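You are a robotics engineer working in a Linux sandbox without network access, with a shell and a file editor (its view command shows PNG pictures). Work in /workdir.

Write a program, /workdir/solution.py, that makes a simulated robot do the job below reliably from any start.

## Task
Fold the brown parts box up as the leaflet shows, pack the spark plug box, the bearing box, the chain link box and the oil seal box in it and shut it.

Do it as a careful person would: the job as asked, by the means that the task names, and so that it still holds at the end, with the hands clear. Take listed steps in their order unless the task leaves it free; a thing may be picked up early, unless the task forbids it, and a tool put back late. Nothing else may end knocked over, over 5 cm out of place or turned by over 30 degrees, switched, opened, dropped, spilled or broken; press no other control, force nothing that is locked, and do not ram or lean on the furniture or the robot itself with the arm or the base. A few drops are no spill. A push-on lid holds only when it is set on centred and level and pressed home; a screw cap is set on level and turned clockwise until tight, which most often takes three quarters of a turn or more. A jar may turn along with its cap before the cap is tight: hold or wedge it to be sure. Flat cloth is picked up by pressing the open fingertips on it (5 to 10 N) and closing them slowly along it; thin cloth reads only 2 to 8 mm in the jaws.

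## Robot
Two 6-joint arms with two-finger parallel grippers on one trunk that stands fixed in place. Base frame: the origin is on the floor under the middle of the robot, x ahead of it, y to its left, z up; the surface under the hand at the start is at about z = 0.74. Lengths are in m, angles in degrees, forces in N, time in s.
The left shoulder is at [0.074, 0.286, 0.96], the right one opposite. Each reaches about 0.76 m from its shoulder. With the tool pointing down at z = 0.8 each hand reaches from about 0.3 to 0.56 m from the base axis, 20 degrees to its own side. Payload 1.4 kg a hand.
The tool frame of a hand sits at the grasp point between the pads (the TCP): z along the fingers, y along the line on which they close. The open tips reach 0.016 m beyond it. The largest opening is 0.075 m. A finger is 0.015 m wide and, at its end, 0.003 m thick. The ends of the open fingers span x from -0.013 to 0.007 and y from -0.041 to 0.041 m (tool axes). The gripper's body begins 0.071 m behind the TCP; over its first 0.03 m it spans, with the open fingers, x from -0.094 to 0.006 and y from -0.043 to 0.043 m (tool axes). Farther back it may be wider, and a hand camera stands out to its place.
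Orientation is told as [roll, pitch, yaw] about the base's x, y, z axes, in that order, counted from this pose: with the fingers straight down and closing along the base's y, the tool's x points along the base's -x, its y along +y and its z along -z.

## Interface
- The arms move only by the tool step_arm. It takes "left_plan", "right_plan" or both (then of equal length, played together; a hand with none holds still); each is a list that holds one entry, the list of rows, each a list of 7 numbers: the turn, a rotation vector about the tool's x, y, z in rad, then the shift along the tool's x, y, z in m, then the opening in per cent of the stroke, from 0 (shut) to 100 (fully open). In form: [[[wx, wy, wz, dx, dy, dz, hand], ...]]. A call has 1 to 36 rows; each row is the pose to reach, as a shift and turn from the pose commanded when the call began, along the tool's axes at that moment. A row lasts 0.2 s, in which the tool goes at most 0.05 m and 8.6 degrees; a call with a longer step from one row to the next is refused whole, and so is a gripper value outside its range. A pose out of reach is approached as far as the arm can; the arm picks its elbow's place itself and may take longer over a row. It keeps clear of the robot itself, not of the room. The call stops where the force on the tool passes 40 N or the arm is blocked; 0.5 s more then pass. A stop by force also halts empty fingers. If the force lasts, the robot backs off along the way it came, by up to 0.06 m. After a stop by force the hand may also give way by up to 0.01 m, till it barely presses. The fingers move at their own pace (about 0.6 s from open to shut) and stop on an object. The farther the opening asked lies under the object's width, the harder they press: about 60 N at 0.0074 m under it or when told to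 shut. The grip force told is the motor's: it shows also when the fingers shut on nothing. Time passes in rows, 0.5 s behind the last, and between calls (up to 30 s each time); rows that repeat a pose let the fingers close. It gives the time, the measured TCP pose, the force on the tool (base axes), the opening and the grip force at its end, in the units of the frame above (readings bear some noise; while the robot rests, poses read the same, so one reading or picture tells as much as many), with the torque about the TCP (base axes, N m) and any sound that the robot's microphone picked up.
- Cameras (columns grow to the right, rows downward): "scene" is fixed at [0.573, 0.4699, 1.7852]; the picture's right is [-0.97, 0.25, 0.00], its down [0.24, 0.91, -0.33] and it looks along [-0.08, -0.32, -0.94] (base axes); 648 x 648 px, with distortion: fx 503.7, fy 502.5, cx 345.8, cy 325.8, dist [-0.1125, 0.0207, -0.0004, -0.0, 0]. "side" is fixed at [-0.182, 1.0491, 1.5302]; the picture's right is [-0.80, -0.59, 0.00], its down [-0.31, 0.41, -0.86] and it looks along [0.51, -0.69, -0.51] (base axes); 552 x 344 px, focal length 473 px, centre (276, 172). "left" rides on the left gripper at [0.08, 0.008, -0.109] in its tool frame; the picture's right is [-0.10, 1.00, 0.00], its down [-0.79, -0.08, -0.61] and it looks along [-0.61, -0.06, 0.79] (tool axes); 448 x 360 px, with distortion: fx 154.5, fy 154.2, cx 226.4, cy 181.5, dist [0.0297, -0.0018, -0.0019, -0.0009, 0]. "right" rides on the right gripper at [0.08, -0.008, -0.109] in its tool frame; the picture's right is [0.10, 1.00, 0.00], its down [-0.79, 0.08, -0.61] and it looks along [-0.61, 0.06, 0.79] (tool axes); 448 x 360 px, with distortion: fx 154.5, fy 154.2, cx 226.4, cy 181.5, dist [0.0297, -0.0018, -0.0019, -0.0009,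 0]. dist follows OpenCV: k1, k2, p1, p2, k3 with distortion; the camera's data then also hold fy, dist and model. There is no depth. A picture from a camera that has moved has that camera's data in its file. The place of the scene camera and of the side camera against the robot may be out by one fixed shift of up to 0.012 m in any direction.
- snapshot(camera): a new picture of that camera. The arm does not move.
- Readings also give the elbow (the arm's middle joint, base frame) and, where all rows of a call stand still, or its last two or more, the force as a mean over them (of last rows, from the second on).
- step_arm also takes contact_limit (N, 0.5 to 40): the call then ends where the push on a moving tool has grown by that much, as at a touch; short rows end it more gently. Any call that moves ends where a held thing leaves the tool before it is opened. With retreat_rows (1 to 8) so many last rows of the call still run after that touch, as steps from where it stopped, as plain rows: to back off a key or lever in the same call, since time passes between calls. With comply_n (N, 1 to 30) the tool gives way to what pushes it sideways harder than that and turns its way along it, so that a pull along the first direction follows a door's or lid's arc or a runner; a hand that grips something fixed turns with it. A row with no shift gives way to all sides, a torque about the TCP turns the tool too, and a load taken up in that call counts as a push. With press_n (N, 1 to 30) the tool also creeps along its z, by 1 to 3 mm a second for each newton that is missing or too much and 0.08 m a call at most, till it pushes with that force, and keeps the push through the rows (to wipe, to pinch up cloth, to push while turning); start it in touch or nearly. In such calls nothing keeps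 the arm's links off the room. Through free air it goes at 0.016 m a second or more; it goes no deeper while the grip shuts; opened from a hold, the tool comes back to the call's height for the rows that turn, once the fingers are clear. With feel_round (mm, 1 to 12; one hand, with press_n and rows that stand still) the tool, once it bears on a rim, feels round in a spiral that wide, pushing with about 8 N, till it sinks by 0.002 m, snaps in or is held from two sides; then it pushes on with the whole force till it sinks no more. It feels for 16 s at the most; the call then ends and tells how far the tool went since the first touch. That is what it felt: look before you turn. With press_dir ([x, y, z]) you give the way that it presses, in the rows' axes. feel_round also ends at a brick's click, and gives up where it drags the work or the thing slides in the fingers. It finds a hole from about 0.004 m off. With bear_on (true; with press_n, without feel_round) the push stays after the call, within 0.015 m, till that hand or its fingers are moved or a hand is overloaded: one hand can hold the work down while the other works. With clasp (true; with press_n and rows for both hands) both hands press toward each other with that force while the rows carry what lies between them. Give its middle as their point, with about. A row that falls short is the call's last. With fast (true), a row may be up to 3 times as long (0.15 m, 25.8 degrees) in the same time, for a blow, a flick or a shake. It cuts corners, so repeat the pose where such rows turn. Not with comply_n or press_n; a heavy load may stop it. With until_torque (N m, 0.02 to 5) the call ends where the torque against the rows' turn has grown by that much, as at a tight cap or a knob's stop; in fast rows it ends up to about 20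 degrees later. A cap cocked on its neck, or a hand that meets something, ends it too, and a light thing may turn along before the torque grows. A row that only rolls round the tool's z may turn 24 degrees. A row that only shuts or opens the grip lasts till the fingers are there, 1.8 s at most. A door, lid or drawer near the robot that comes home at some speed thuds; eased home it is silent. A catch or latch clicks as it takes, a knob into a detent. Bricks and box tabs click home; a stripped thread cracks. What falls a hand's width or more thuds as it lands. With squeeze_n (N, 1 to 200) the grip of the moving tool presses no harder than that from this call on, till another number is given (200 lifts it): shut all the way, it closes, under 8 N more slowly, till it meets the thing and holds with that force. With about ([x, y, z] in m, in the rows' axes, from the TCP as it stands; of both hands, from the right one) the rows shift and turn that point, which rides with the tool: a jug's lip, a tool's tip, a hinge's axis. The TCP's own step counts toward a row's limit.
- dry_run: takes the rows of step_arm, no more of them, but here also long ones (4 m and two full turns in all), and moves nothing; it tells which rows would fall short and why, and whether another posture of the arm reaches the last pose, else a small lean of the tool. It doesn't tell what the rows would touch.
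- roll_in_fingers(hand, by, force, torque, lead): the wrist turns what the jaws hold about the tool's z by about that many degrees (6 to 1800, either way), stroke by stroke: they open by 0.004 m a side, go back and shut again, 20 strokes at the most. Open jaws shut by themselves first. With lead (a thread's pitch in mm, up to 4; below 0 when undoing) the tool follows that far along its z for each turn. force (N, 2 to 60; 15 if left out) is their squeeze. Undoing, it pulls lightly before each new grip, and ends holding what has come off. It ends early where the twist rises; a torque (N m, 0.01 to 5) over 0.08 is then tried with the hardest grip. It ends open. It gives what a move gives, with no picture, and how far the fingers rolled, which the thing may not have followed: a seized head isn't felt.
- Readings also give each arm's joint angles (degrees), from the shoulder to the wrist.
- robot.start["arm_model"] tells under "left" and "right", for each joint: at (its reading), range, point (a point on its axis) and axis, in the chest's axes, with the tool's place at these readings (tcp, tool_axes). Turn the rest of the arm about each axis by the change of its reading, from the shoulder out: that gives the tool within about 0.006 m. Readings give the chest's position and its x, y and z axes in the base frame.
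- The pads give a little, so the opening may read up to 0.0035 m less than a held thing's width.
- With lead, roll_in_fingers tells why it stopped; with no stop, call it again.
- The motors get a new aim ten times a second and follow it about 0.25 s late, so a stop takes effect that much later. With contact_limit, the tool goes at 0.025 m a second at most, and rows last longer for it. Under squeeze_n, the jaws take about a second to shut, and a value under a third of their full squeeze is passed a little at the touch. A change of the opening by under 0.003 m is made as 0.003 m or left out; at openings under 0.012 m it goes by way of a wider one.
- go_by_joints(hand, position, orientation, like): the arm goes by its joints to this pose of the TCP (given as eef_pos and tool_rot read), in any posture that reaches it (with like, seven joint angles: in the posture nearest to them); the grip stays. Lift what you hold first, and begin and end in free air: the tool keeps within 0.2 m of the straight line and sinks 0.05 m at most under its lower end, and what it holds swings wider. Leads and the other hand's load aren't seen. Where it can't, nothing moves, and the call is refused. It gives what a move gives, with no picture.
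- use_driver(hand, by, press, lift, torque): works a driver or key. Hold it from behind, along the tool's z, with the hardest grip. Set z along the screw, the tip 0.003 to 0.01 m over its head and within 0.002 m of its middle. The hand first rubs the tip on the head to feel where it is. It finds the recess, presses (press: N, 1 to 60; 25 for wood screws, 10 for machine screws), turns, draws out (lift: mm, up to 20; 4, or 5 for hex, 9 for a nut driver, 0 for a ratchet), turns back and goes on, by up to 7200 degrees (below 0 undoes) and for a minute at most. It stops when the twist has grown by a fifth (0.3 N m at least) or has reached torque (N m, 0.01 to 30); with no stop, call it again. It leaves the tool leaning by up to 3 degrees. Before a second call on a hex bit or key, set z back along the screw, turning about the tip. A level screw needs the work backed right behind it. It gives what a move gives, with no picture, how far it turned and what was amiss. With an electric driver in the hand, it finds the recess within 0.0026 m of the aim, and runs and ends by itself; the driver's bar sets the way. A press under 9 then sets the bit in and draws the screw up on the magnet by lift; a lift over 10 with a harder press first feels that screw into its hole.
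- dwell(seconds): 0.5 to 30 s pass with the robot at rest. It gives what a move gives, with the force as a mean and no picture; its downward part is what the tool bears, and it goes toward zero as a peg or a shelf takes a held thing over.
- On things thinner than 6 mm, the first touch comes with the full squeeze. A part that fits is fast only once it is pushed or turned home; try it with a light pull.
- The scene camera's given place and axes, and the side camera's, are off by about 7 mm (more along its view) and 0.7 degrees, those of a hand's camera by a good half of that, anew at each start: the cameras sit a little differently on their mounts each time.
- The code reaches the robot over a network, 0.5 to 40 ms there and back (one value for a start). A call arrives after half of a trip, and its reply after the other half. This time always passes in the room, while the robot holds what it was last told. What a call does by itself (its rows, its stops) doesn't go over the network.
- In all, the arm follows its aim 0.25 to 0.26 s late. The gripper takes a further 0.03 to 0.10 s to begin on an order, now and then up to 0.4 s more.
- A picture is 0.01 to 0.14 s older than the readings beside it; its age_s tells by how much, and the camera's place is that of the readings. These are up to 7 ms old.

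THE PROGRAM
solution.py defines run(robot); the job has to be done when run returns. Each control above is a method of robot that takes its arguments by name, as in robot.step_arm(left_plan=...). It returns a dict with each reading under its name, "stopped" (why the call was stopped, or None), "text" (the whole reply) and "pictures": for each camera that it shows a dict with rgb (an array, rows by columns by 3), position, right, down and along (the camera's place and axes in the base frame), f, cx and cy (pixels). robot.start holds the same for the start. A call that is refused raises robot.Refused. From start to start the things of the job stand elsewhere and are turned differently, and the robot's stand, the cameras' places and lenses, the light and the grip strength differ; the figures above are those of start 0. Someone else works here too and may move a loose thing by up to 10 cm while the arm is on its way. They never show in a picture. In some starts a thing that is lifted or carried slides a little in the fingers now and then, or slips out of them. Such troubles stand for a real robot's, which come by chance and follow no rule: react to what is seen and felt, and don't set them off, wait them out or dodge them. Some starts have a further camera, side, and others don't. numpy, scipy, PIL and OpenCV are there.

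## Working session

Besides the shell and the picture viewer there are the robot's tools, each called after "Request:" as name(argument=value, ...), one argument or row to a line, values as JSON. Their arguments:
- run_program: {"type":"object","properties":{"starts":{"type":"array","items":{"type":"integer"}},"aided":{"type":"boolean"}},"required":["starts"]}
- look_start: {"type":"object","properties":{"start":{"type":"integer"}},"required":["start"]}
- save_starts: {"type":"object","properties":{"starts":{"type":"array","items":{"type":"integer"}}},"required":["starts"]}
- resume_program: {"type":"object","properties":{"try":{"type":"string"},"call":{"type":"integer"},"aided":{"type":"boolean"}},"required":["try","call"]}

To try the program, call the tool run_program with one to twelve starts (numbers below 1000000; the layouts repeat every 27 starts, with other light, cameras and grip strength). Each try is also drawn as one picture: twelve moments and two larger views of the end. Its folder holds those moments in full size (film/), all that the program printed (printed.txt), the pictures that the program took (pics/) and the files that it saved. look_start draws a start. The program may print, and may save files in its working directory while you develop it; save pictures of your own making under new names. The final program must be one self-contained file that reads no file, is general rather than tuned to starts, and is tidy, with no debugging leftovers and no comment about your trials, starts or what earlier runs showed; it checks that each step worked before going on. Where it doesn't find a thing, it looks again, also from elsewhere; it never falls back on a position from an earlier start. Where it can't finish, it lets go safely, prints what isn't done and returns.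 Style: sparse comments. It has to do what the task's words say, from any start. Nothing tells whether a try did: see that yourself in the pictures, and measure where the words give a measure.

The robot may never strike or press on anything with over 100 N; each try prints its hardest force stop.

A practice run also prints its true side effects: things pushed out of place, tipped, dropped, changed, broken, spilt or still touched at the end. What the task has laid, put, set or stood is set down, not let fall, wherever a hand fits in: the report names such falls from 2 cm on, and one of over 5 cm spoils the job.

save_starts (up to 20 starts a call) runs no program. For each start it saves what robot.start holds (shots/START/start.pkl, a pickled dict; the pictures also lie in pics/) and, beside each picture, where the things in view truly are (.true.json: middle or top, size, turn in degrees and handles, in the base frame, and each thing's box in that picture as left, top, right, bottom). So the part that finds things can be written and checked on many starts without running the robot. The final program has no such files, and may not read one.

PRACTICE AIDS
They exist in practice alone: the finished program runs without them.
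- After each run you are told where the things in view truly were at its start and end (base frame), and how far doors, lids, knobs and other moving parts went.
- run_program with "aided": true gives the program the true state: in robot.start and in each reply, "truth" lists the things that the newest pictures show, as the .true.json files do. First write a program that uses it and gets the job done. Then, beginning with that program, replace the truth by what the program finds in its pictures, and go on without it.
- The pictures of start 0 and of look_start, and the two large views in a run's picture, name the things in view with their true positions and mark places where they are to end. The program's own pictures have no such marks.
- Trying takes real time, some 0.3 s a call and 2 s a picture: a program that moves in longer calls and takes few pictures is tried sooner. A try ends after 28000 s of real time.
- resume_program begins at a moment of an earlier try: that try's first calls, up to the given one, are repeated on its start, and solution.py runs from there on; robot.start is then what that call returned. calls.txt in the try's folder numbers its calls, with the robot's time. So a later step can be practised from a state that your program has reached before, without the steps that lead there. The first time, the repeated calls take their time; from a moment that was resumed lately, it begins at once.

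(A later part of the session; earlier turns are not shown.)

```bash
cd /workdir; cat src/c_arm.py src/d_eye.py
```

```text
from b_card import *  # build: drop

JOINTS = [0, 1, 3, 4, 5, 6]
STIFFNESS = vec(350, 350, 300, 50, 20, 15) * 1000 * np.pi / 180
FRICTION = vec(0.08, 0.27, 0.12, 0.6, 0.6, 0.6)
STROKE = 75.0
TIP = vec(2, 0, 16)


def beads(*capsules):
    return np.array([[*p, r] for a, b, r in capsules for p in np.linspace(a, b, 2 + int(norm(vec(*a) - b) / r))])


FINGER = beads(((3, 0, 10), (-4, 0, -10), 7), ((-8, 0, -16), (-14, 0, -28), 14), ((-20, 0, -38), (-32, 0, -52), 22),
               ((-5, 0, -40), (-8, 0, -60), 18))
HAND = beads(((-55, 0, -58), (-60, 0, -60), 22), ((-43, 0, -105), (-43, 0, -165), 32),
             *[((-80, y, -86), (-8, y, -86), 17) for y in (-29, 0, 29)],
             ((-15, 0, -150), (85, 0, -132), 7), ((92, 0, -124), (93, 0, -126), 21))


def camera_pose(data):
    return pose(nearest_rotation([data["right"], data["down"], data["along"]]).T, 1000 * vec(*data["position"]))


class Arm:
    def __init__(self, start, side):
        self.side = side
        self.name = "left" if side == LEFT else "right"
        model = start["arm_model"][self.name]
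        chest = 1000 * vec(*start["chest position"])
        self.at = np.array(model["at"])[JOINTS]
        self.low, self.high = np.array(model["range"])[JOINTS].T + [[4], [-4]]
        self.high[2] = 160
        self.points = 1000 * np.array(model["point"])[JOINTS] + chest
        self.axes = unit(np.array(model["axis"])[JOINTS])
        self.tool = pose(nearest_rotation(model["tool_axes"]).T, 1000 * vec(*model["tcp"]) + chest)
        self.offset, self.shift = np.zeros(6), np.zeros(3)
        self.q = np.array(start[self.name + "_joint angles"])[JOINTS]
        self.read(start)
        self.settle()
        self.opening = self.width
        self.told_mount = self.mount = inv(self.reading) @ camera_pose(start["pictures"][self.name])

    def read(self, reply):
        n = self.name
        R = Rotation.from_euler("xyz", reply[n + "_tool_rot"], degrees=True).as_matrix() @ DOWN
        self.reading = pose(R, 1000 * vec(*reply[n + "_eef_pos"]))
        self.q = np.array(reply[n + "_joint angles"])[JOINTS]
        self.width = 1000 * reply[n + "_width"]
        self.force = vec(*reply[n + "_force"])
        self.torque = 1000 * vec(*reply[n + "_wrist_torque"])

    def settle(self, q=None):
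        self.aim = self.goal = self.q if q is None else q
        self.drag, self.push = np.zeros(6), np.zeros(3)

    def chain(self, q):
        T, points, axes = np.eye(4), [], []
        for p, a, d in zip(self.points, self.axes, q - self.at):
            points.append(apply(T, p))
            axes.append(T[:3, :3] @ a)
            T = T @ turn_about(a, p, d)
        return T @ self.tool, np.array(points), np.array(axes)

    def fk(self, q):
        return self.chain(q)[0]

    def jacobian(self, q, tip=TIP):
        """The true tool pose at these motor angles, and how the tip shifts and turns with each."""
        T, points, axes = self.chain(q + self.offset)
        return pose(None, self.shift) @ T, np.radians(cross(axes, apply(T, tip) - points)).T, axes.T

    @property
    def now(self):
        return self.jacobian(self.q)[0]

    def tip(self, tip=TIP):
        return apply(self.now, tip)

    def bulk(self, q, opening=0.0):
        """Spheres (x, y, z, radius) that cover the arm."""
        T, points, axes = self.chain(q + self.offset)
        _, shoulder, elbow, wrist, knuckle, _ = points
        crook = elbow + 55 * cross(unit(wrist - elbow), axes[2])
        links = beads((shoulder, elbow, 45), (crook, wrist, 40), (wrist - 15 * axes[3], wrist + 15 * axes[3], 36),
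                      (wrist, knuckle, 32), (knuckle, knuckle - 34 * axes[4], 34))
        hand = np.vstack([FINGER + (0, opening / 2, 0, 0), FINGER - (0, opening / 2, 0, 0), HAND])
        return np.vstack([np.c_[apply(T, hand[:, :3]), hand[:, 3]], links]) + [*self.shift, 0]

    def solve(self, point, R, tip=TIP, q=None):
        """Motor angles that bring the tip to the point; the tool leans off R where the joints need it."""
        q = np.clip(self.goal if q is None else q, self.low, self.high)
        for _ in range(60):
            T, Jp, Jr = self.jacobian(q, tip)
            miss = point - apply(T, tip)
            J = np.vstack([Jp, 0.15 * Jr])
            e = np.r_[miss, 0.15 * rotvec(R @ T[:3, :3].T)]
            free = np.ones(6, bool)
            for _ in range(3):
                A = J * free
                step = np.linalg.solve(A.T @ A + 0.004 * np.eye(6), A.T @ e)
                stuck = free & (((q >= self.high) & (step > 0)) | ((q <= self.low) & (step < 0)))
                if not stuck.any():
                    break
                free &= ~stuck
            size = np.abs(step).max()
            q = np.clip(q + step * min(1, 15 / (size + 1e-9)), self.low, self.high)
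            if size < 0.02:
                break
        T = self.jacobian(q)[0]
        return q, norm(point - apply(T, tip)), norm(rotvec(R @ T[:3, :3].T))

    def spring(self, q, force, tip):
        """How far the joints' aim has to lie beyond q for the tip to push with that force."""
        return np.degrees(self.jacobian(q, tip)[1].T @ force) / STIFFNESS

    def lacking(self, way, direction):
        """The further push along a direction that would bring the tip to its place."""
        give = direction @ self.jacobian(self.q, way.tip)[1] @ self.spring(self.q, direction, way.tip)
        return direction @ (way.point - self.tip(way.tip)) / give


def gap(a, b):
    return (norm(a[:, None, :3] - b[:, :3]) - a[:, 3:] - b[:, 3]).min()


class Way:
    """A place for a fingertip in the base frame, with the push it is to give there."""

    def __init__(self, point, R, tip=TIP, opening=None, push=(0, 0, 0), speed=150):
        self.point, self.R, self.tip, self.opening = vec(*point), R, vec(*tip), opening
        self.push, self.speed = vec(*push), speed

    def moved(self, by):
        return Way(self.point + by, self.R, self.tip, self.opening)

    def backed(self, by):
        return self.moved(-by * self.R[:, 2])


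class Rig:
    def __init__(self, robot):
        self.robot = robot
        self.arms = {s: Arm(robot.start, s) for s in (LEFT, RIGHT)}
        self.text, self.clicks = "", 0

    def call(self, control, **arguments):
        try:
            reply = getattr(self.robot, control)(**arguments)
        except self.robot.Refused as refusal:
            for arm in self.arms.values():
                arm.settle()
            raise Failed(f"{control} was refused: {refusal}")
        if "left_eef_pos" in reply:
            self.text = reply["text"]
            self.clicks += sum(line.count("click") for line in self.text.splitlines() if line.startswith("heard"))
            for arm in self.arms.values():
                arm.read(reply)
        return reply

    def wait(self, seconds):
        self.call("dwell", seconds=seconds)

    def jump(self, side, q):
        arm = self.arms[side]
        T = arm.fk(q)
        self.call("go_by_joints", hand=arm.name, position=(T[:3, 3] / 1000).tolist(),
                  orientation=Rotation.from_matrix(T[:3, :3] @ DOWN).as_euler("xyz", degrees=True).tolist(),
                  like=np.insert(q, 2, 0).tolist())
        arm.settle(q)

    def plan(self, side, ways):
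        """For each way, rows of (goal, drag, push, aim, opening) that lead the arm there."""
        arm = self.arms[side]
        q, drag, push, aim, opening = arm.goal, arm.drag, arm.push, arm.aim, arm.opening
        legs = []
        for way in ways:
            rows = []
            legs.append(rows)
            end, miss, _ = arm.solve(way.point, way.R, way.tip, q)
            if miss > 6:
                raise Failed(f"the {arm.name} hand can't reach {np.round(way.point)}")
            A, B = (arm.jacobian(k)[0] @ pose(None, way.tip) for k in (q, end))
            if (way.opening or 0) > opening:
                opening = min(max(opening, arm.width), way.opening)
            push0, opening0 = push, opening
            opening1 = opening if way.opening is None else way.opening
            steps = max(norm(B[:3, 3] - A[:3, 3]) / (0.2 * way.speed), norm(rotvec(A[:3, :3].T @ B[:3, :3])) / 6,
                        norm(way.push - push) / 6, abs(opening1 - opening) / 25, 1)
            for t in np.linspace(0, 1, int(np.ceil(steps)) + 1)[1:]:
                T = blend(A, B, t)
                last, q = q, end if t == 1 else arm.solve(T[:3, 3], T[:3, :3], way.tip, q)[0]
                drag = np.clip(drag + 3 * (q - last), -FRICTION, FRICTION)
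                push, opening = push0 + t * (way.push - push0), opening0 + t * (opening1 - opening0)
                before, aim = aim, np.clip(q + drag + arm.spring(q, push, way.tip), arm.low - 3, arm.high + 3)
                D = inv(arm.fk(before)) @ arm.fk(aim)
                parts = int(max(norm(D[:3, 3]) / 45, norm(rotvec(D[:3, :3])) / 8)) + 1
                rows += [(q, drag, push, before + (aim - before) * (k + 1) / parts, opening) for k in range(parts)]
        return legs

    def play(self, plans, carrying=False, **options):
        plans = {s: rows for s, rows in plans.items() if rows}
        length = max(map(len, plans.values()), default=0)
        queue = [{s: rows[min(i, len(rows) - 1)] for s, rows in plans.items()} for i in range(length)]
        for _ in range(length + 3):
            if not queue:
                break
            batch, queue = queue[:36], queue[36:]
            arguments = dict(options)
            for s in plans:
                arm = self.arms[s]
                back, steps = inv(arm.fk(arm.aim)), []
                for row in batch:
                    arm.goal, arm.drag, arm.push, arm.aim, arm.opening = row[s]
                    D = back @ arm.fk(arm.aim)
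                    steps.append([*np.radians(rotvec(D[:3, :3])).tolist(), *(D[:3, 3] / 1000).tolist(),
                                  float(np.clip(100 * arm.opening / STROKE, 0, 100))])
                arguments[arm.name + "_plan"] = [steps]
            stopped = self.call("step_arm", **arguments)["stopped"]
            if stopped or "out of reach" in self.text:
                for s in plans:
                    self.arms[s].settle()
                if carrying or "left the tool" not in (stopped or ""):
                    raise Failed(f"the arm stopped: {stopped or 'out of reach'}")
                rest = batch[int(re.search(r"row (\d+)", stopped)[1]) - 1:]
                queue = [{s: (*row[:3], (row[3] + self.arms[s].q) / 2, row[4]) for s, row in rest[0].items()}] + rest + queue

    def move(self, ways, **options):
        plans = {s: self.plan(s, w) for s, w in ways.items()}
        if len({len(legs) for legs in plans.values()}) == 1:
            for legs in zip(*plans.values()):
                n = max(map(len, legs))
                for rows in legs:
                    rows[:] = [rows[i * len(rows) // n] for i in range(n)]
        self.play({s: sum(legs, []) for s, legs in plans.items()}, **options)

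    def room(self, spheres):
        """How much room the spheres have toward the table and the robot's stand."""
        x, _, z, r = spheres.T
        return min((z - r).min() - TABLE, np.maximum(x - r - 165, z - r - 880).min())

    def route(self, side, way):
        """The shortest clear path through the joints, by way of raised and drawn-back places."""
        arm, other = self.arms[side], self.arms[-side]
        others, opening = other.bulk(other.q, other.width), max(arm.opening, way.opening or 0)
        end, miss, _ = arm.solve(way.point, way.R, way.tip)
        if miss > 6:
            raise Failed(f"the {arm.name} hand can't reach {np.round(way.point)}")

        def room(q):
            spheres = arm.bulk(q, opening)
            return min(self.room(spheres), gap(spheres, others) - 15)

        def stops(q):
            T = arm.jacobian(q)[0]
            shifts = [-60 * T[:3, 2], 60 * Z, 130 * Z, 60 * Z - 90 * T[:3, 2], (0, -side * 90, 100), (-40, -side * 150, 140)]
            return [q] + [arm.solve(apply(T, TIP) + d, T[:3, :3], TIP, q)[0] for d in shifts]

        def length(path):
            return np.abs(np.diff(path, axis=0) * (3, 3, 2, 1, 1, 0.7)).max(1).sum()

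        def shortfall(path, limit):
            worst, done, total = 0, 0, length(path)
            for a, b in zip(path, path[1:]):
                step = length([a, b])
                for t in np.linspace(0, 1, int(step / 6) + 2)[1:]:
                    wanted = min(25, first + (done + t * step) / 3, last + (total - done - t * step) / 3)
                    worst = max(worst, wanted - room(a + t * (b - a)))
                    if worst >= limit:
                        return worst
                done += step
            return worst

        first, last = room(arm.goal) - 3, room(end) - 3
        best, least = None, np.inf
        for path in sorted(([arm.goal, a, b, end] for a in stops(arm.goal) for b in stops(end)), key=length):
            short = shortfall(path, least)
            if short < least:
                best, least = path, short
            if least == 0:
                break
        self.least = least  # build: drop
        if least > 25:
            raise Failed(f"no clear way for the {arm.name} hand")
        return best

    def travel(self, side, way, **options):
        arm, rows = self.arms[side], []
        path, aim = self.route(side, way), arm.aim
        opening = arm.opening if way.opening is None else way.opening
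        for a, b in zip(path, path[1:]):
            drag = np.clip(3 * (b - a), -FRICTION, FRICTION)
            while np.abs(b - a).max() > 1e-6:
                step = b + drag - aim
                pace = norm(arm.jacobian(aim)[1] @ step) / 36, norm(arm.jacobian(aim)[2] @ step) / 7, np.abs(step).max() / 9
                aim = aim + step / max(1, *pace)
                rows.append((aim - drag, drag, np.zeros(3), aim, opening))
                if max(pace) <= 1:
                    break
        self.play({side: rows or [(arm.goal, arm.drag, arm.push, aim, opening)]}, **options)
from c_arm import *  # build: drop

WARMTH, SHADE = 0, 1
CONTRAST = vec(0.03, 0.12)


def finger_points(opening, sides=(-1, 1)):
    z = np.arange(16, -72, -2.0)
    thick, rear = np.interp(-z, [-16, 0, 20, 38, 55, 71], [1.4, 3.9, 8.7, 16, 26, 26]), np.maximum(z - 19, -70)
    return np.vstack([np.c_[x + 0 * z, s * (opening / 2 + y) + 0 * z, z]
                      for s in sides for x in (8, rear, (8 + rear) / 2) for y in (0, thick)])


def corners(low, high):
    return np.array(list(itertools.product(*zip(low, high))), float)


def along_outline(outline, step):
    """Points along an anticlockwise outline, and the outward direction at each."""
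    points, outward = [], []
    for a, b in zip(np.array(outline, float), np.roll(outline, -1, 0)):
        n, (dx, dy) = int(norm(b - a) / step), unit(b - a)
        points += [(*(a + (k + 0.5) / n * (b - a)), 0) for k in range(n)]
        outward += [(dy, -dx, 0)] * n
    return np.array(points), np.array(outward)


class Picture:
    """A picture with the believed pose of its camera, which may be out by slack (degrees, mm) about pivot."""

    def __init__(self, data, T, slack, pivot=None):
        self.data, self.slack, self.pivot = data, slack, T[:3, 3] if pivot is None else pivot
        self.T, self.believed, self.change = T, T, np.zeros(6)
        self.focal, self.centre = vec(data["f"], data.get("fy", data["f"])), vec(data["cx"], data["cy"])
        self.dist = data.get("dist", np.zeros(5))
        self.rgb = cv2.GaussianBlur(data["rgb"].astype("f4"), (0, 0), 0.7)
        total = self.rgb.sum(-1) + 30
        self.tones = np.dstack([(self.rgb[..., 0] - self.rgb[..., 2]) / total, total / cv2.GaussianBlur(total, (0, 0), 6)])
        self.robot = np.full(total.shape, 1e6, "f4")
        self.robot[:3] = self.robot[-3:] = self.robot[:, :3] = self.robot[:, -3:] = 0

    def project(self, points, T=None):
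        c = apply(inv(self.T if T is None else T), points)
        x, y = np.moveaxis(c[..., :2] / np.maximum(c[..., 2:], 1), -1, 0)
        k1, k2, p1, p2, k3 = self.dist
        r = np.minimum(x * x + y * y, 4)
        s = 1 + r * (k1 + r * (k2 + r * k3))
        return self.centre + self.focal * np.stack([x * s + 2 * p1 * x * y + p2 * (r + 2 * x * x),
                                                    y * s + p1 * (r + 2 * y * y) + 2 * p2 * x * y], -1)

    def rays(self, pixels):
        lens = np.array([[self.focal[0], 0, self.centre[0]], [0, self.focal[1], self.centre[1]], [0, 0, 1]])
        flat = cv2.undistortPoints(np.asarray(pixels, float).reshape(-1, 1, 2), lens, vec(*self.dist))[:, 0]
        return unit(np.c_[flat, np.ones(len(flat))]) @ self.T[:3, :3].T

    def on_plane(self, pixels, z):
        rays = self.rays(pixels)
        return self.T[:3, 3] + rays * (z - self.T[2, 3]) / np.minimum(rays[:, 2:], -1e-3)

    def correct(self, change):
        self.change = change
        self.T = pose(None, self.pivot) @ nudge(change) @ pose(None, -self.pivot) @ self.believed

    def shift_by(self, D):
        D = D @ self.T @ inv(self.believed)
        self.correct(np.r_[rotvec(D[:3, :3]), apply(D, self.pivot) - self.pivot])

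    def at(self, image, pixels):
        u, v = np.moveaxis(np.clip(pixels + 0.5, 0, np.array(image.shape[1::-1]) - 1).astype(int), -1, 0)
        return image[v, u]

    def hide_spheres(self, spheres):
        height, width = self.robot.shape
        grid = np.dstack(np.meshgrid(np.arange(1.5, width, 4), np.arange(1.5, height, 4)))
        centres, radii = spheres[:, :3] - self.T[:3, 3], spheres[:, 3] + 8
        far = self.rays(grid) @ centres.T
        far = np.where((far > 0) & (norm(centres) ** 2 - far ** 2 < radii ** 2), far - radii - 20, 1e6).min(1)
        self.robot = np.minimum(self.robot, cv2.resize(far.astype("f4").reshape(grid.shape[:2]), (width, height), interpolation=cv2.INTER_NEAREST))

    def hide_hull(self, points):
        hull = cv2.convexHull(self.project(points).clip(-2000, 2000).astype("i4"))
        cv2.fillConvexPoly(self.robot, hull, 0)
        cv2.polylines(self.robot, [hull], True, 0, 7)

    def normals(self, points, outward, along):
        pixels = self.project(points)
        normal = unit(self.project(points + along) - pixels)[:, ::-1] * (1, -1)
        return pixels, normal * np.sign(((self.project(points + outward) - pixels) * normal).sum(1))[:, None]

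    def steps(self, pixels, normal, reach):
        """How each tone falls across an edge, for every half pixel that the edge may lie off its place."""
        offsets = np.arange(-reach - 1, reach + 1.1, 0.5)
        grid = (pixels[:, None] + offsets[:, None] * normal[:, None]).astype("f4")
        side = 1.5 * (normal[:, None, ::-1] * (1, -1)).astype("f4")
        tones = sum(cv2.remap(self.tones, grid + k * side, None, cv2.INTER_LINEAR, borderMode=cv2.BORDER_REPLICATE)
                    for k in (-1, 0, 1)) / 3
        return offsets[2:-2], (tones[:, :-4] - tones[:, 4:]) / CONTRAST * (self.at(self.robot, grid[:, 2:-2]) > 0)[..., None]

    def search(self, points, outward, along, tone, middle, span, turn):
        """Where on the table an outline with a higher tone inside fits best, and how well, from 0 to 1."""
        x, y, yaw = middle
        for step, twist in ((12, 6), (4, 2), (1.5, 0.7)):
            blur = max(1, 0.55 * step * self.focal[0] / norm(self.T[:3, 3] - (x, y, TABLE)))
            fall = -2 * np.dstack(np.gradient(cv2.GaussianBlur(self.tones[..., tone], (0, 0), 1))[::-1])
            fall *= ((self.robot > 1e5) / (norm(fall) + CONTRAST[tone]))[..., None]
            fall = cv2.GaussianBlur(fall, (0, 0), blur)
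            ticks = [np.arange(-(s // step), s // step + 1) * step for s in np.broadcast_to(span, 2)]
            grid = np.array([(x + dx, y + dy, TABLE) for dx in ticks[0] for dy in ticks[1]])
            found = []
            for a in yaw + np.arange(-(turn // twist), turn // twist + 1) * twist:
                p, *directions = np.array([points, outward, along]) @ rot(Z, a).T
                normal = self.normals(p + (x, y, TABLE), *directions)[1]
                score = (self.at(fall, self.project(grid[:, None] + p)) * normal).sum(-1).mean(-1)
                found.append((score.max(), *grid[score.argmax(), :2], a))
            (fit, x, y, yaw), span, turn = max(found), 1.2 * step, 1.2 * twist
        return flat_pose(x, y, yaw), fit


RIMS = [along_outline(PANELS[name][3], 7) for name in PANELS]
RIM_PANEL = np.concatenate([[i] * len(points) for i, (points, _) in enumerate(RIMS)])
RIM, RIM_OUT = np.vstack([points for points, _ in RIMS]) + MID * Z, np.vstack([out for _, out in RIMS])
BORDERS = np.array([np.resize(np.c_[out[:, :2], -(points * out).sum(1)][np.unique(out, True, axis=0)[1]], (6, 3))
                    for points, out in (along_outline(PANELS[name][3], 3) for name in PANELS)])


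def frames_of(B, angles):
    return B @ np.array(list(fold(angles).values()))


def carry(frames, panel, points):
    return np.einsum("nij,nj->ni", frames[panel, :3, :3], points) + frames[panel, :3, 3]


def first_hit(frames, eye, targets):
    """The panel that each ray from the eye meets first, and how far off."""
    origin = np.einsum("kj,kji->ki", eye - frames[:, :3, 3], frames[:, :3, :3])
    rays = unit(targets - eye) @ frames[:, :3, :3]
    far = (MID - origin[:, 2:]) / (rays[..., 2] + 1e-9)
    hits = origin[:, None, :2] + far[..., None] * rays[..., :2]
    inside = (hits @ BORDERS[..., :2].transpose(0, 2, 1) + BORDERS[:, None, :, 2] < 0).all(-1)
    far = np.where(inside & (far > 0), far, np.inf)
    return far.argmin(0), far.min(0)


def best_peak(offsets, steps):
    """For each row of steps, where its best peak lies and how clear it is, from 0 to 1."""
    steps = steps.clip(0)
    peak = np.pad((steps[:, 1:-1] >= steps[:, :-2]) & (steps[:, 1:-1] > steps[:, 2:]), ((0, 0), (1, 1)))
    clear = peak * steps / (1 + steps) * np.exp(-0.3 * (offsets / offsets[-1]) ** 2)
    i, k = np.arange(len(steps)), clear.argmax(1).clip(1, len(offsets) - 2)
    bend = np.maximum(2 * steps[i, k] - steps[i, k - 1] - steps[i, k + 1], 1e-6)
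    return offsets[k] + (0.25 * (steps[i, k + 1] - steps[i, k - 1]) / bend).clip(-0.5, 0.5), clear[i, k]


class Edges:
    """The edges of the card that a picture should show, each with the step in tone expected across it."""

    def __init__(self, picture, frames, masked=True):
        self.picture, eye = picture, picture.T[:3, 3]
        points = carry(frames, RIM_PANEL, RIM)
        keep = picture.at(picture.robot, picture.project(points)) > (norm(points - eye) if masked else -1e3)
        panel, points = RIM_PANEL[keep], points[keep]
        R, view, depth = frames[panel, :3, :3], unit(points - eye), norm(points - eye)
        out = np.einsum("nij,nj->ni", R, RIM_OUT[keep])
        along = cross(out, R[..., 2])
        aside = cross(along, view)
        slant = norm(aside)
        aside = unit(aside) * np.sign((aside * out).sum(1))[:, None]
        behind, far = first_hit(frames, eye, points + 5 * aside)
        faces = frames[:, :3, 2] * np.sign(((eye - frames[:, :3, 3]) * frames[:, :3, 2]).sum(1))[:, None]
        own, other, self.free = faces[panel], faces[behind], np.isinf(far)
        crease = ~self.free & (np.abs(far - depth) < 9)
        beside = eye + unit(points + 5 * aside - eye) * far.clip(0, 1e4)[:, None]
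        level = ((own * other).sum(1) > 0.93) & (np.abs(((beside - points) * own).sum(1)) < 5)
        points += MID * (self.free[:, None] * own * np.sign((own * aside).sum(1))[:, None] + crease[:, None] * (own + other))
        keep = (first_hit(frames, eye, points)[1] > depth - 5) & (far > depth - 9) & ~level & (slant > 0.3)
        brighter = own[:, 2] - other[:, 2]
        self.sign = (np.sign(brighter) * (np.abs(brighter) > 0.4))[keep]
        self.panel, self.free, self.out, self.along = panel[keep], self.free[keep], aside[keep], along[keep]
        self.points = points[keep]
        self.local = np.einsum("nj,nji->ni", self.points - frames[self.panel, :3, 3], R[keep])

    def find(self, reach):
        """Looks for each edge across its place; gives how clearly it shows, from 0 to 1."""
        if not len(self.points):
            self.target = self.normal = np.zeros((0, 2))
            self.clear = np.zeros(0)
            return self.clear
        pixels, self.normal = self.picture.normals(self.points, self.out, self.along)
        offsets, steps = self.picture.steps(pixels, self.normal, reach)
        sign = self.sign[:, None]
        shade = np.where(sign, sign * steps[..., SHADE], 0.7 * np.abs(steps[..., SHADE]))
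        off, self.clear = best_peak(offsets, np.where(self.free[:, None], steps[..., WARMTH], shade))
        self.target = pixels + off[:, None] * self.normal
        return self.clear

    def misses(self, frames):
        pixels = self.picture.project(carry(frames, self.panel, self.local))
        return ((pixels - self.target) * self.normal).sum(1)


def agreement(pictures, B, angles, reach=2):
    frames = frames_of(B, angles)
    return np.concatenate([Edges(picture, frames).find(reach) for picture in pictures])


def align(pictures, B, angles, slack=(0.001, 0.001), loose=None, reaches=(6, 3, 2)):
    """Fits the box's place, the loose hinges and the cameras' poses to the edges in the pictures."""
    loose = loose or {}
    scales = np.r_[slack[1], slack[1], slack[0], list(loose.values()), np.repeat([p.slack for p in pictures], 3)]

    def state(u):
        x = u * scales
        for picture, change in zip(pictures, x[3 + len(loose):].reshape(-1, 6)):
            picture.correct(change)
        return (flat_pose(B[0, 3] + x[0], B[1, 3] + x[1], yaw_of(B) + x[2]),
                {**angles, **{name: angles[name] + d for name, d in zip(loose, x[3:])}})

    def misses(u):
        frames = frames_of(*state(u))
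        return np.concatenate([e.misses(frames) for e in edges])

    u = np.concatenate([np.zeros(3 + len(loose)), *[picture.change for picture in pictures]]) / scales
    for reach in reaches:
        frames = frames_of(*state(u))
        edges = [Edges(picture, frames) for picture in pictures]
        trust = (np.concatenate([e.find(reach) for e in edges]) - 0.25).clip(0)
        miss = misses(u)
        J = np.array([misses(u + 0.01 * d) - miss for d in np.eye(len(u))]).T / 0.01
        step = np.zeros(len(u))
        for width in np.geomspace(reach, max(0.7, reach / 4), 6):
            weight = 0.5 * trust / (1 + ((miss + J @ step) / width) ** 2) ** 2
            step = -np.linalg.solve(J.T * weight @ J + np.eye(len(u)), J.T * weight @ miss + u)
        u += step
    return state(u)


def finger_edges(opening):
    """Points on the fingers' outline as the hand's camera sees it, with the outward and the running direction."""
    outer = [(8.4, 1.35, 14), (8.5, 2.65, 8), (8.6, 3.9, 0), (8.7, 4.95, -6), (8.8, 5.85, -12), (8.9, 8.65, -20),
             (9, 12.35, -29), (9.1, 15.95, -38)]
    inner = [(-6.1, 0, 13), (-11.4, 0, 7), (-16.6, 0, 1), (-20.6, 0, -5), (-24.4, 0, -11), (-28.3, 0, -17), (-32.2, 0, -23)]
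    rows = [((6, y, 17), Z, Y) for y in (0.9, 1.3)]
    for line, outward in ((outer, Y), (inner * int(opening > 40), -Y)):
        for a, b in zip(np.array(line), line[1:]):
            rows += [(a + t * (b - a), outward, unit(b - a)) for t in (0, 0.33, 0.66)]
    rows = np.array(rows) + [Y * opening / 2, 0 * Y, 0 * Y]
    return np.vstack([rows, rows * (1, -1, 1)]).transpose(1, 0, 2)


def fit_mount(told, shots):
    """The camera's pose in the tool frame, from the fingers in its pictures; shots holds (data, opening)."""
    pictures = [(Picture(data, told, None), *finger_edges(opening)) for data, opening in shots]
    x = np.zeros(6)
    for reach in (10, 6, 3, 2):
        found = []
        for picture, points, outward, along in pictures:
            picture.T = told @ nudge(x)
            pixels, normal = picture.normals(points, outward, along)
            offsets, steps = picture.steps(pixels, normal, reach)
            off, clear = best_peak(offsets, -steps[..., SHADE])
            found.append((picture, points, pixels + off[:, None] * normal, normal * (clear > 0.55)[:, None]))

        def misses(x):
            return np.concatenate([((picture.project(points, told @ nudge(x)) - target) * normal).sum(1)
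                                   for picture, points, target, normal in found] + [x * (3, 3, 3, 0.08, 0.08, 0.08)])

        x = least_squares(misses, x, loss="soft_l1", f_scale=0.4).x
    return told @ nudge(x)
```

```bash
cd /workdir; cat src/f_bench.py src/h_fold.py
```

```text
from e_table import *  # build: drop

BOTH = (LEFT, RIGHT)
AHEAD = rot(Z, -90)
SWING = {"side": (0, 120), "front ear": (-50, 130), "back ear": (-50, 130), "front": (0, 96), "top": (-6, 100),
         "inner": (-6, 112), "back": (0, 96), "lid": (-10, 96), "wing": (-6, 130), "flap": (-6, 110)}
VIEWS = [(30, 20, 120, 10, 10, 0), (0, 20, 110, 30, 10, 80), (20, 40, 100, 40, 25, 0), (40, 70, 80, 5, 30, 0),
         (10, 110, 80, 25, 20, 30), (0, -10, 80, 8, 0, 70), (30, 0, 80, 30, 10, -25)]


def hand(side, out=0, back=0, turn=0):
    """Fingers down, the hand leaning out to its own side and back toward the robot, its camera turned outward."""
    return facing((-side * np.tan(np.radians(out)), np.tan(np.radians(back)), -1), rot(Z, side * turn) @ -Y)


def outside(*distances):
    d = np.stack(np.broadcast_arrays(*distances), -1)
    return norm(d.clip(0)) + d.max(-1).clip(None, 0)


def block_gap(T, size, points):
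    x, y, z = np.moveaxis(apply(inv(T), points), -1, 0)
    return outside(np.abs(x) - size[0] / 2, np.abs(y) - size[1] / 2, np.where(z > size[2], z - size[2], -99))


def apart(A, B):
    """How far the box's walls lie apart in two of its poses."""
    return norm(A[:2, 3] - B[:2, 3]) + 2 * abs(wrap(yaw_of(A) - yaw_of(B)))


def merits(pictures, B, angles):
    return vec(*[(agreement([picture], B, angles) - 0.35).sum() for picture in pictures])


def scan(pictures, B, angles, name):
    """The angle of a hinge that the pictures bear out best."""
    def best(trials):
        return max(trials, key=lambda a: merits(pictures, B, {**angles, name: a}).sum() - min(1.5, abs(a - angles[name]) / 12))

    coarse = best([angles[name], *range(*SWING[name if name in SWING else name[0]], 5)])
    return best(coarse + np.arange(-3, 4, 1.5))


def fit_box(pictures, B, angles, unsure, loose):
    """The box's pose and angles from a rough pose; the unsure hinges are searched all through their swing."""
    for picture in pictures:
        picture.correct(np.zeros(6))
    B, _ = align(pictures[:1], B, angles, (2, 5), reaches=(5, 3, 2))
    for picture in pictures[1:]:
        align([picture], B, angles, reaches=(6, 3))
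        near, change = merits([picture], B, angles), picture.change
        picture.correct(np.zeros(6))
        align([picture], B, angles, reaches=(20, 12, 6, 3))
        if merits([picture], B, angles) < near:
            picture.correct(change)
    B, angles = align(pictures, B, angles, (1, 2), dict.fromkeys(loose, 2), (4, 2))
    for name in unsure * min(2, len(unsure)):
        angles[name] = scan(pictures, B, angles, name)
    B, angles = align(pictures, B, angles, (1, 2), dict.fromkeys(unsure, 1.5), (3, 2))
    return merits(pictures, B, angles).clip(0).sum(), B, angles


class Bench(Rig):
    """What is known of the table: the box's pose B and its hinges' angles, and the things round it."""

    def __init__(self, robot):
        super().__init__(robot)
        self.angles, self.fixed, self.packed = dict.fromkeys(HINGES, 0.0), set(), set()
        data = robot.start["pictures"]["scene"]
        self.scene = camera_pose(data)
        picture = self.picture(data=data)
        self.B, _ = find_card(picture, flat_pose(450, 150, 0), self.angles, (170, 250), 180)
        self.survey(picture)

    def way(self, point, R, tip=TIP, opening=None, push=(0, 0, 0), speed=150):
        """A way given in the box frame."""
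        turn = self.B[:3, :3]
        return Way(apply(self.B, point), turn @ R, tip, opening, turn @ vec(*push), speed)

    def go(self, side, *ways, **options):
        self.move({side: ways}, **options)

    def here(self, side, tip=TIP):
        return apply(inv(self.B), self.arms[side].tip(tip))

    def park(self, *sides, farther=0):
        for s in sides:
            way = Way((240 - farther / 3, -s * (350 + farther), 950), AHEAD @ hand(s, 0, 0, 20))
            if norm(self.arms[s].tip() - way.point) > 25:
                self.travel(s, way)

    def picture(self, side=None, data=None):
        """A picture from one hand's camera or else the scene camera, with the robot masked."""
        own = self.arms.get(side)
        camera = own.name if own else "scene"
        data = data or self.call("snapshot", camera=camera)["pictures"][camera]
        picture = Picture(data, own.now @ own.mount, (1.5, 3), own.tip()) if own else Picture(data, self.scene, (0.02, 0.5))
        for arm in self.arms.values():
            if arm is not own:
                picture.hide_spheres(arm.bulk(arm.q, arm.width))
        if own:
            for part in (finger_points(own.width, (-1,)), finger_points(own.width, (1,)), corners((-94, -60, -105), (6, 60, -68))):
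                picture.hide_hull(apply(own.now, part))
        return picture

    def look(self, *sides, expect=None):
        return self.locate([self.picture(side) for side in (None, *sides)], expect)

    def locate(self, pictures, expect=None, span=(120, 40)):
        """Finds the box anew; expect holds the likely angles of the hinges that have moved."""
        angles, unsure = {**self.angles, **(expect or {})}, list(expect or ())
        loose = [name for name, angle in angles.items() if angle and name not in self.fixed]
        fits = [fit_box(pictures, self.B, angles, unsure, loose)]
        found, _ = find_card(pictures[0], self.B, fits[0][2], *span)
        if apart(found, fits[0][1]) > 7:
            fits.append(fit_box(pictures, found, angles, unsure, loose))
        merit, B, angles = max(fits, key=lambda fit: fit[0])
        if merit < 15:
            raise Failed("the box isn't seen")
        self.B, self.angles = B, angles
        return pictures

    def survey(self, picture):
        """Finds the things round the box in a scene picture."""
        self.edge, self.rag = find_table_edge(picture), find_rag(picture)
        self.leaflet, _ = find_leaflet(picture)
        seen = picture.robot.copy()
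        for name, T in fold(self.angles).items():
            picture.hide_hull(apply(self.B @ T, [(x, y, 0) for x, y in PANELS[name][3]]))
        self.board, _ = find_board(picture)
        picture.robot = seen
        found = {name: find_item(picture, name, self.floor) for name in ITEMS if name not in self.packed}
        self.items = {name: item for name, item in found.items() if item}

    def floor(self, x, y):
        point = vec(x, y, TABLE)
        if block_gap(self.board, (*BOARD, BOARD_THICK), point) < 0:
            return TABLE + BOARD_THICK
        return TABLE + THICK * (beyond(PANELS["bottom"][3], apply(inv(self.B), point)) < 0)

    def clearance(self, points):
        x, y, z = np.moveaxis(apply(inv(self.leaflet), points), -1, 0)
        gaps = [outside(z * sin(LEAFLET_LEAN) - x * cos(LEAFLET_LEAN), np.abs(y) - LEAFLET[1] / 2, z - LEAFLET[0]),
                norm(points - self.rag[:3]) - self.rag[3], block_gap(self.board, (*BOARD, BOARD_THICK), points)]
        return np.min(gaps + [block_gap(T, size, points) for T, size in self.items.values()], 0)

    def room(self, spheres):
        card = [slab_gap(spheres, self.B @ T, PANELS[name][3], 0, THICK) for name, T in fold(self.angles).items()]
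        return min(super().room(spheres), (self.clearance(spheres[:, :3]) - spheres[:, 3]).min(), *card)

    def sight(self, side):
        """The hand camera's picture of the blank with its true pose fitted, if the blank shows well in it."""
        picture = self.picture(side)
        picture.shift_by(self.B @ inv(find_card(picture, self.B, self.angles, 60, 12)[0]))
        picture.slack = (8, 40)
        align([picture], self.B, self.angles, reaches=(14, 9, 5, 3, 2))
        clear = agreement([picture], self.B, self.angles)
        return picture if len(clear) > 80 and clear.mean() > 0.42 else None

    def fit_arms(self, sights, seen):
        """Fits the joints' offsets and the blank's place to sights (side, joint angles, camera pose in the box frame)."""
        def misses(u):
            self.B, rows = flat_pose(*u[:3]), [(u[:3] - (*seen[:2, 3], yaw_of(seen))) / (20, 20, 2)]
            for s, own in zip(BOTH, u[3:].reshape(2, 9)):
                self.arms[s].offset, self.arms[s].shift = own[:6], own[6:]
                rows.append(own / np.repeat((3, 12), (6, 3)))
            for s, q, camera in sights:
                arm = self.arms[s]
                E = inv(pose(None, arm.shift) @ arm.fk(q + arm.offset) @ arm.mount) @ self.B @ camera
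                E = arm.mount @ E @ inv(arm.mount)
                rows += [1.2 * rotvec(E[:3, :3]), 0.7 * (apply(E, TIP) - TIP)]
            return np.concatenate(rows)

        u = np.r_[self.B[:2, 3], yaw_of(seen) + wrap(yaw_of(self.B) - yaw_of(seen)),
                  *[np.r_[self.arms[s].offset, self.arms[s].shift] for s in BOTH]]
        misses(least_squares(misses, u, loss="soft_l1", f_scale=1.5, max_nfev=12).x)

    def calibrate(self, views):
        """Measures how the hands and the scene camera truly lie, by looking at the flat blank."""
        self.park(*BOTH)
        self.look()
        seen, sights = self.B, []
        before = [(arm, arm.offset, arm.shift) for arm in self.arms.values()]
        for s in BOTH:
            arm, shots = self.arms[s], []
            for x, y, z, *posture in views:
                middle = np.minimum(self.B[:3, 3], (470, 170 - s * 60, TABLE))
                way = Way(middle + AHEAD @ (s * x, y, z), AHEAD @ hand(s, *posture), opening=STROKE)
                q, miss, _ = arm.solve(way.point, way.R)
                if miss > 3 or self.room(arm.bulk(q, STROKE)) < 20:
                    continue
                self.travel(s, way)
                picture = self.sight(s)
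                if picture:
                    shots.append((picture.data, arm.width))
                    sights.append((s, arm.q, inv(self.B) @ picture.T))
                    if len(shots) in (1, 3, 6):
                        arm.mount = fit_mount(arm.told_mount, shots)
                    self.fit_arms(sights, seen)
            self.park(s)
        fitted, self.B = self.B, seen
        picture, = self.look()
        if apart(self.B, seen) > 4 or min(sum(sight[0] == s for sight in sights) for s in BOTH) < len(views) / 2:
            for arm, offset, shift in before:
                arm.offset, arm.shift = offset, shift
            raise Failed("the blank wasn't seen well, or has moved")
        picture.believed, picture.slack = camera_pose(picture.data), (0.7, 12)
        picture.shift_by(fitted @ inv(self.B))
        align([picture], fitted, self.angles, reaches=(5, 3, 2, 2))
        self.scene, self.B = picture.T, fitted
        self.survey(picture)
from g_place import *  # build: drop

between = np.interp
FRONT_WORK = [probe for s in BOTH for probe in (
    (s, (s * 160, 0, 3), hand(s, 8), 3), (s, (s * 158, 0, 10), hand(s, 28, 6), 1),
    (s, (s * 10, 0, 3), hand(s, 22, 10), 0.3), (s, (s * 110, -120, 20), hand(s, 32, 15, -10), 0.5))] + [
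    (RIGHT, (55, -195, 20), hand(RIGHT, 16, 16, 90), 1), (RIGHT, (55, -40, 20), hand(RIGHT, 16, 3, 90), 3),
    (RIGHT, (96, 0, 15), hand(RIGHT, 0, -3), 1)]
BACK_WORK = [probe for s in BOTH for probe in (
    (s, (s * 110, 125, 20), hand(s, 32), 0.5), (s, (s * 55, 80, 33), hand(s, 8), 0.5),
    (s, (s * 35, -30, 3), hand(s, 18, 10), 0.3))] + [
    (RIGHT, (96, 0, 15), hand(RIGHT, 0, 40), 1), (RIGHT, (96, 35, 65), hand(RIGHT, 0, -10), 1),
    (RIGHT, (-55, 22, 10), hand(RIGHT, 20, 0, 90), 3), (RIGHT, (-35, -32, 10), hand(RIGHT, 20, 0, 90), 3),
    (RIGHT, (150, 205, 20), hand(RIGHT, 48, 12), 0.3)]


def touch(angles, name, x, y, R, tip=TIP, opening=0):
    """Where the tip is when the fingers touch a panel's outer face at (x, y), and the way they push."""
    T = fold(angles)[name]
    point = apply(T, (x, y, 0))
    fingers = apply(inv(T), (finger_points(opening) - tip) @ R.T + point)
    return point - T[:3, 2] * fingers[beyond(PANELS[name][3], fingers) < 0.5, 2].max(initial=0), T[:3, 2]


class Folder(Mover):
    """Puts the walls up. Each crease is bent well past its angle, because the card springs back."""

    def pushing(self, angles, name, x, y, R, force, gap=0, speed=70):
        point, normal = touch({**self.angles, **angles}, name, x, y, R)
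        point -= gap * normal
        return self.way((*point[:2], max(point[2], 3)), R, opening=0, push=force * normal, speed=speed)

    def hold(self, side, point, R, push):
        """One hand holds the box down while the other, already near its work, looks at it."""
        point = vec(*point)
        self.travel(side, self.way(point - 70 * R[:, 2], R, opening=0))
        self.stay(-side)
        self.go(side, self.way(point - 8 * R[:, 2], R), self.way(point, R, speed=40),
                self.way(point, R, push=push[2] * Z), self.way(point, R, push=push))

    def back_off(self, side, by=85):
        T = self.arms[side].jacobian(self.arms[side].goal)[0]
        self.go(side, *[Way(apply(T, TIP) - d * T[:3, 2], T[:3, :3]) for d in (0, by)])

    def start_side(self, s):
        """Pries a flat side up by pushing hard on its edge, so that friction lifts it."""
        R, u, root = hand(s, 8), s * X, vec(s * 96.5, 0, 0)
        tip = TIP + (0, 15 * np.sign(R[:, 1] @ u), 0)

        def at(reach, up, push=(0, 0, 0), speed=150):
            return self.way(root + reach * u + up * Z, R, tip, 30, push, speed)

        self.go(s, at(61, 20), at(60, 6, speed=50), at(60, 0, -7 * Z, 25), at(51.5, 0, -7 * u - 4 * Z, 20), at(51.5, 0, -3 * u - 12 * Z))
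        z = self.here(s, tip)[2]
        ways = [at(51.5, z, -26 * u - 14 * Z)]
        for a in range(0, 41, 5):
            push = -26 * min(1, 1.3 - a / 70) * (u * cos(a / 2) + Z * sin(a / 2)) + min(2.5, a / 5) * (Z * cos(a) - u * sin(a))
            ways.append(at(51.5 * cos(a), z + 51.5 * sin(a), push, 20))
        self.go(s, *ways)
        x, _, z = self.here(s, tip) - root
        self.go(s, at(s * x, z), at(s * x + 4, z + 2), at(62, 0.7 * z))

    def fold_side(self, s):
        name, R = ("side", s), hand(s, 28, 6)
        self.place(FRONT_WORK)
        self.travel(s, self.way((s * 170, 0, 70), hand(s, 8), opening=30))
        self.hold(-s, (-s * 10, 0, 3), hand(-s, 22, 10), (s * 8, 0, -33))
        for _ in range(3):
            if self.angles[name] < 9:
                self.start_side(s)
                self.look(s, expect={name: 15})
        if self.angles[name] < 9:
            raise Failed("the side won't come off the table")
        first = max(20, int(self.angles[name]))
        self.go(s, self.way((s * 160, 0, 22), R, opening=0), self.way((s * 156, 0, 8), R),
                *[self.pushing({name: a}, name, s * 138, 0, R, 4, speed=50) for a in (*range(first, 178, 10), 178, 178, 178)])
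        self.go(s, *[self.pushing({name: a}, name, s * 140, 0, R, 0) for a in (120, 100, 80, 65)], self.way((s * 140, 0, 80), R))
        self.back_off(-s)
        self.look(s, expect={name: 85, ("front ear", s): -35, ("back ear", s): -35})

    def fold_ear(self, name):
        s, front = name[1], name[0] == "front ear"

        def at(a, force=1.2, speed=70):
            marks = (0, 45, 90, 150)
            R = hand(s, between(a, marks, (32, 20, 8, 3)))
            if front:
                R = hand(s, between(a, marks, (32, 25, 12, 5)), between(a, (0, 45, 110, 150), (15, 28, 28, 15)),
                         between(a, (0, 60, 120), (-10, -30, 0)))
            y = between(a, (30, 90), (120, 113))
            return self.pushing({name: a}, name, s * between(a, (30, 90), (113, 128)), -y if front else y, R, force, speed=speed)

        self.place(*((FRONT_WORK, 40) if front else (BACK_WORK,)))
        first = min(self.angles[name], 75) - 15
        self.travel(s, at(first, 0).backed(70))
        self.hold(-s, (-s * 35, 45 if front else -30, 3), hand(-s, 18, 10), (0, 0, -15))
        self.go(s, at(first, 0, 120), *[at(a) for a in (*np.arange(first + 15, 155, 15), 160, 160, 160)])
        ways = [at(a, 0, 100) for a in range(145, 60, -15)]
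        self.go(s, *ways, ways[-1].moved(60 * Z))
        self.back_off(-s)
        self.look(s, expect={name: 88})

    def tip_over(self, name):
        """Tips the box on the hinge of a flat wall, so that the table gives the crease its first bend."""
        sense, angle, R = (-1, 60, hand(RIGHT, 0, -3)) if name == "front" else (1, 50, hand(RIGHT, 0, 40))
        self.park(LEFT)
        grip = self.take_wall(R)

        def at(a, down):
            T = turn_about(-sense * X, sense * 71.6 * Y, a)
            return self.way(apply(T, grip), T[:3, :3] @ R, TCP, push=-down * Z)

        self.go(RIGHT, *[at(a, 3) for a in np.linspace(0, angle, 8)[1:]])
        self.go(RIGHT, *[at(a, 1) for a in np.linspace(angle, 0, 8)[1:]])
        self.leave_wall(grip, R)
        self.look(RIGHT, expect={name: 16})
        if self.angles[name] < 8:
            raise Failed(f"the {name} wall stays flat")

    def roll_front(self):
        """Stands the front wall up, rolls it over the ears and pinches its tabs home."""
        s, x, R = RIGHT, 55, hand(RIGHT, 16, 3, 90)
        self.place(FRONT_WORK, 40)
        if self.angles["front"] < 8:
            self.tip_over("front")

        def edge(a, force=3, off=0, up=0):
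            R, down = hand(s, 16, between(a, (40, 90), (16, 3)), 90), between(a, (15, 90), (12, 18))
            point = on_card({**self.angles, "front": a}, "inner", x, -184) + down * R[:, 2] + (0, -off - 1.5 - 0.12 * down, up)
            return self.way(point, R, opening=0, push=force * vec(0, 1, cos(a)), speed=70)

        def inner_tip(opening):
            return TIP + (0, np.sign(R[1, 1]) * (opening / 2 + 0.7), 0)

        def over(a, force):
            top, opening = between(a, (0, 40, 90), (0, 26, 72)), min(60, 10 + a)
            point, normal = touch({"front": 88, "top": top, "inner": a - top}, "inner", x, -167.4, R, inner_tip(opening), opening)
            return self.way(point, R, inner_tip(opening), opening, force * normal, 60)

        def down(a):
            along, normal = vec(0, sin(a), cos(a)), vec(0, cos(a), -sin(a))
            point = (x, -65, 53) + 44 * along - 1.5 * normal
            opening = np.clip(point[1] + 79, 12, 60)
            return self.way(point, R, inner_tip(opening), opening, 4 * normal + 3 * along, 50)

        self.travel(s, edge(self.angles["front"], 0, 12, 55))
        self.hold(LEFT, (-36, 20, 3), hand(LEFT, 22, 10), (0, 0, -30))
        first = self.angles["front"]
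        self.go(s, edge(first, 0, 12, 30), edge(first, 0, 12), *map(edge, np.linspace(first, 90, 9)))
        self.go(s, *[over(a, 3) for a in (30, 45, 60, 60)], *[over(a, 4) for a in (75, 88, 88)])
        self.go(s, *map(down, (90, 105, 120, 135, 135, 150, 160, 160, 170, 180)))
        clicks = self.clicks
        for rock in (0, 6, -6, -12, -16, 0, 10, -8, -15, -20):
            self.go(s, *[self.way((x, -68.5, 10), rot(X, rock) @ R, opening=0)] * 4)
            if self.clicks > clicks:
                break
        self.go(s, *[self.way((x, -68.5, 10), rot(X, rock) @ R, opening=30)] * 2, self.way((x, -68, 25), R), self.way((x, -68, 95), R))
        self.back_off(LEFT)
        self.look(s, expect={"front": 90, "top": 80, "inner": 100})
        if self.angles["front"] < 82 or self.angles["top"] + self.angles["inner"] < 165:
            raise Failed("the front wall's tabs aren't home")
        self.go(s, self.way((40, -67, 80), R, opening=0), self.way((40, -67, 60), R), self.way((40, -67, 55), R, speed=40),
                *[self.way((40, -67, 55), R, push=-26 * Z)] * 2)
        self.back_off(s, 50)
        self.fixed = {"front", "top", "inner", *itertools.product(("side", "front ear"), BOTH)}
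        self.angles.update(dict.fromkeys(self.fixed, 90.0))

    def raise_back(self):
        s, R = RIGHT, hand(RIGHT, 48, 12)

        def at(a, force, lid=0, gap=0):
            return self.pushing({"back": a, "lid": lid}, ("wing", s), 116, 212, R, force, gap, 100)

        self.place(BACK_WORK, 30)
        if self.angles["back"] < 8:
            self.tip_over("back")
        outward = self.B[:3, 0]
        self.travel(s, at(self.angles["back"], 0, gap=6).moved(40 * outward + 50 * Z))
        self.hold(LEFT, (-35, -35, 3), hand(LEFT, 22, 15, 45), (0, 0, -18))
        first = self.angles["back"]
        under = at(first, 0, gap=6)
        self.go(s, under.moved(32 * outward), under, *[at(a, 2.5) for a in np.linspace(first, 90, 9)], at(90, 2.5, 8))
        self.look(s, expect={"back": 88, "lid": 6})
        raised = self.angles["back"] > 70
        ways = [at(a, 0) for a in (80, 65, 50, 35)]
        self.go(s, *ways, ways[-1].moved(45 * outward))
        self.back_off(LEFT)
        self.look(s, expect={"back": 14, "lid": 0})
        self.raised = raised
```

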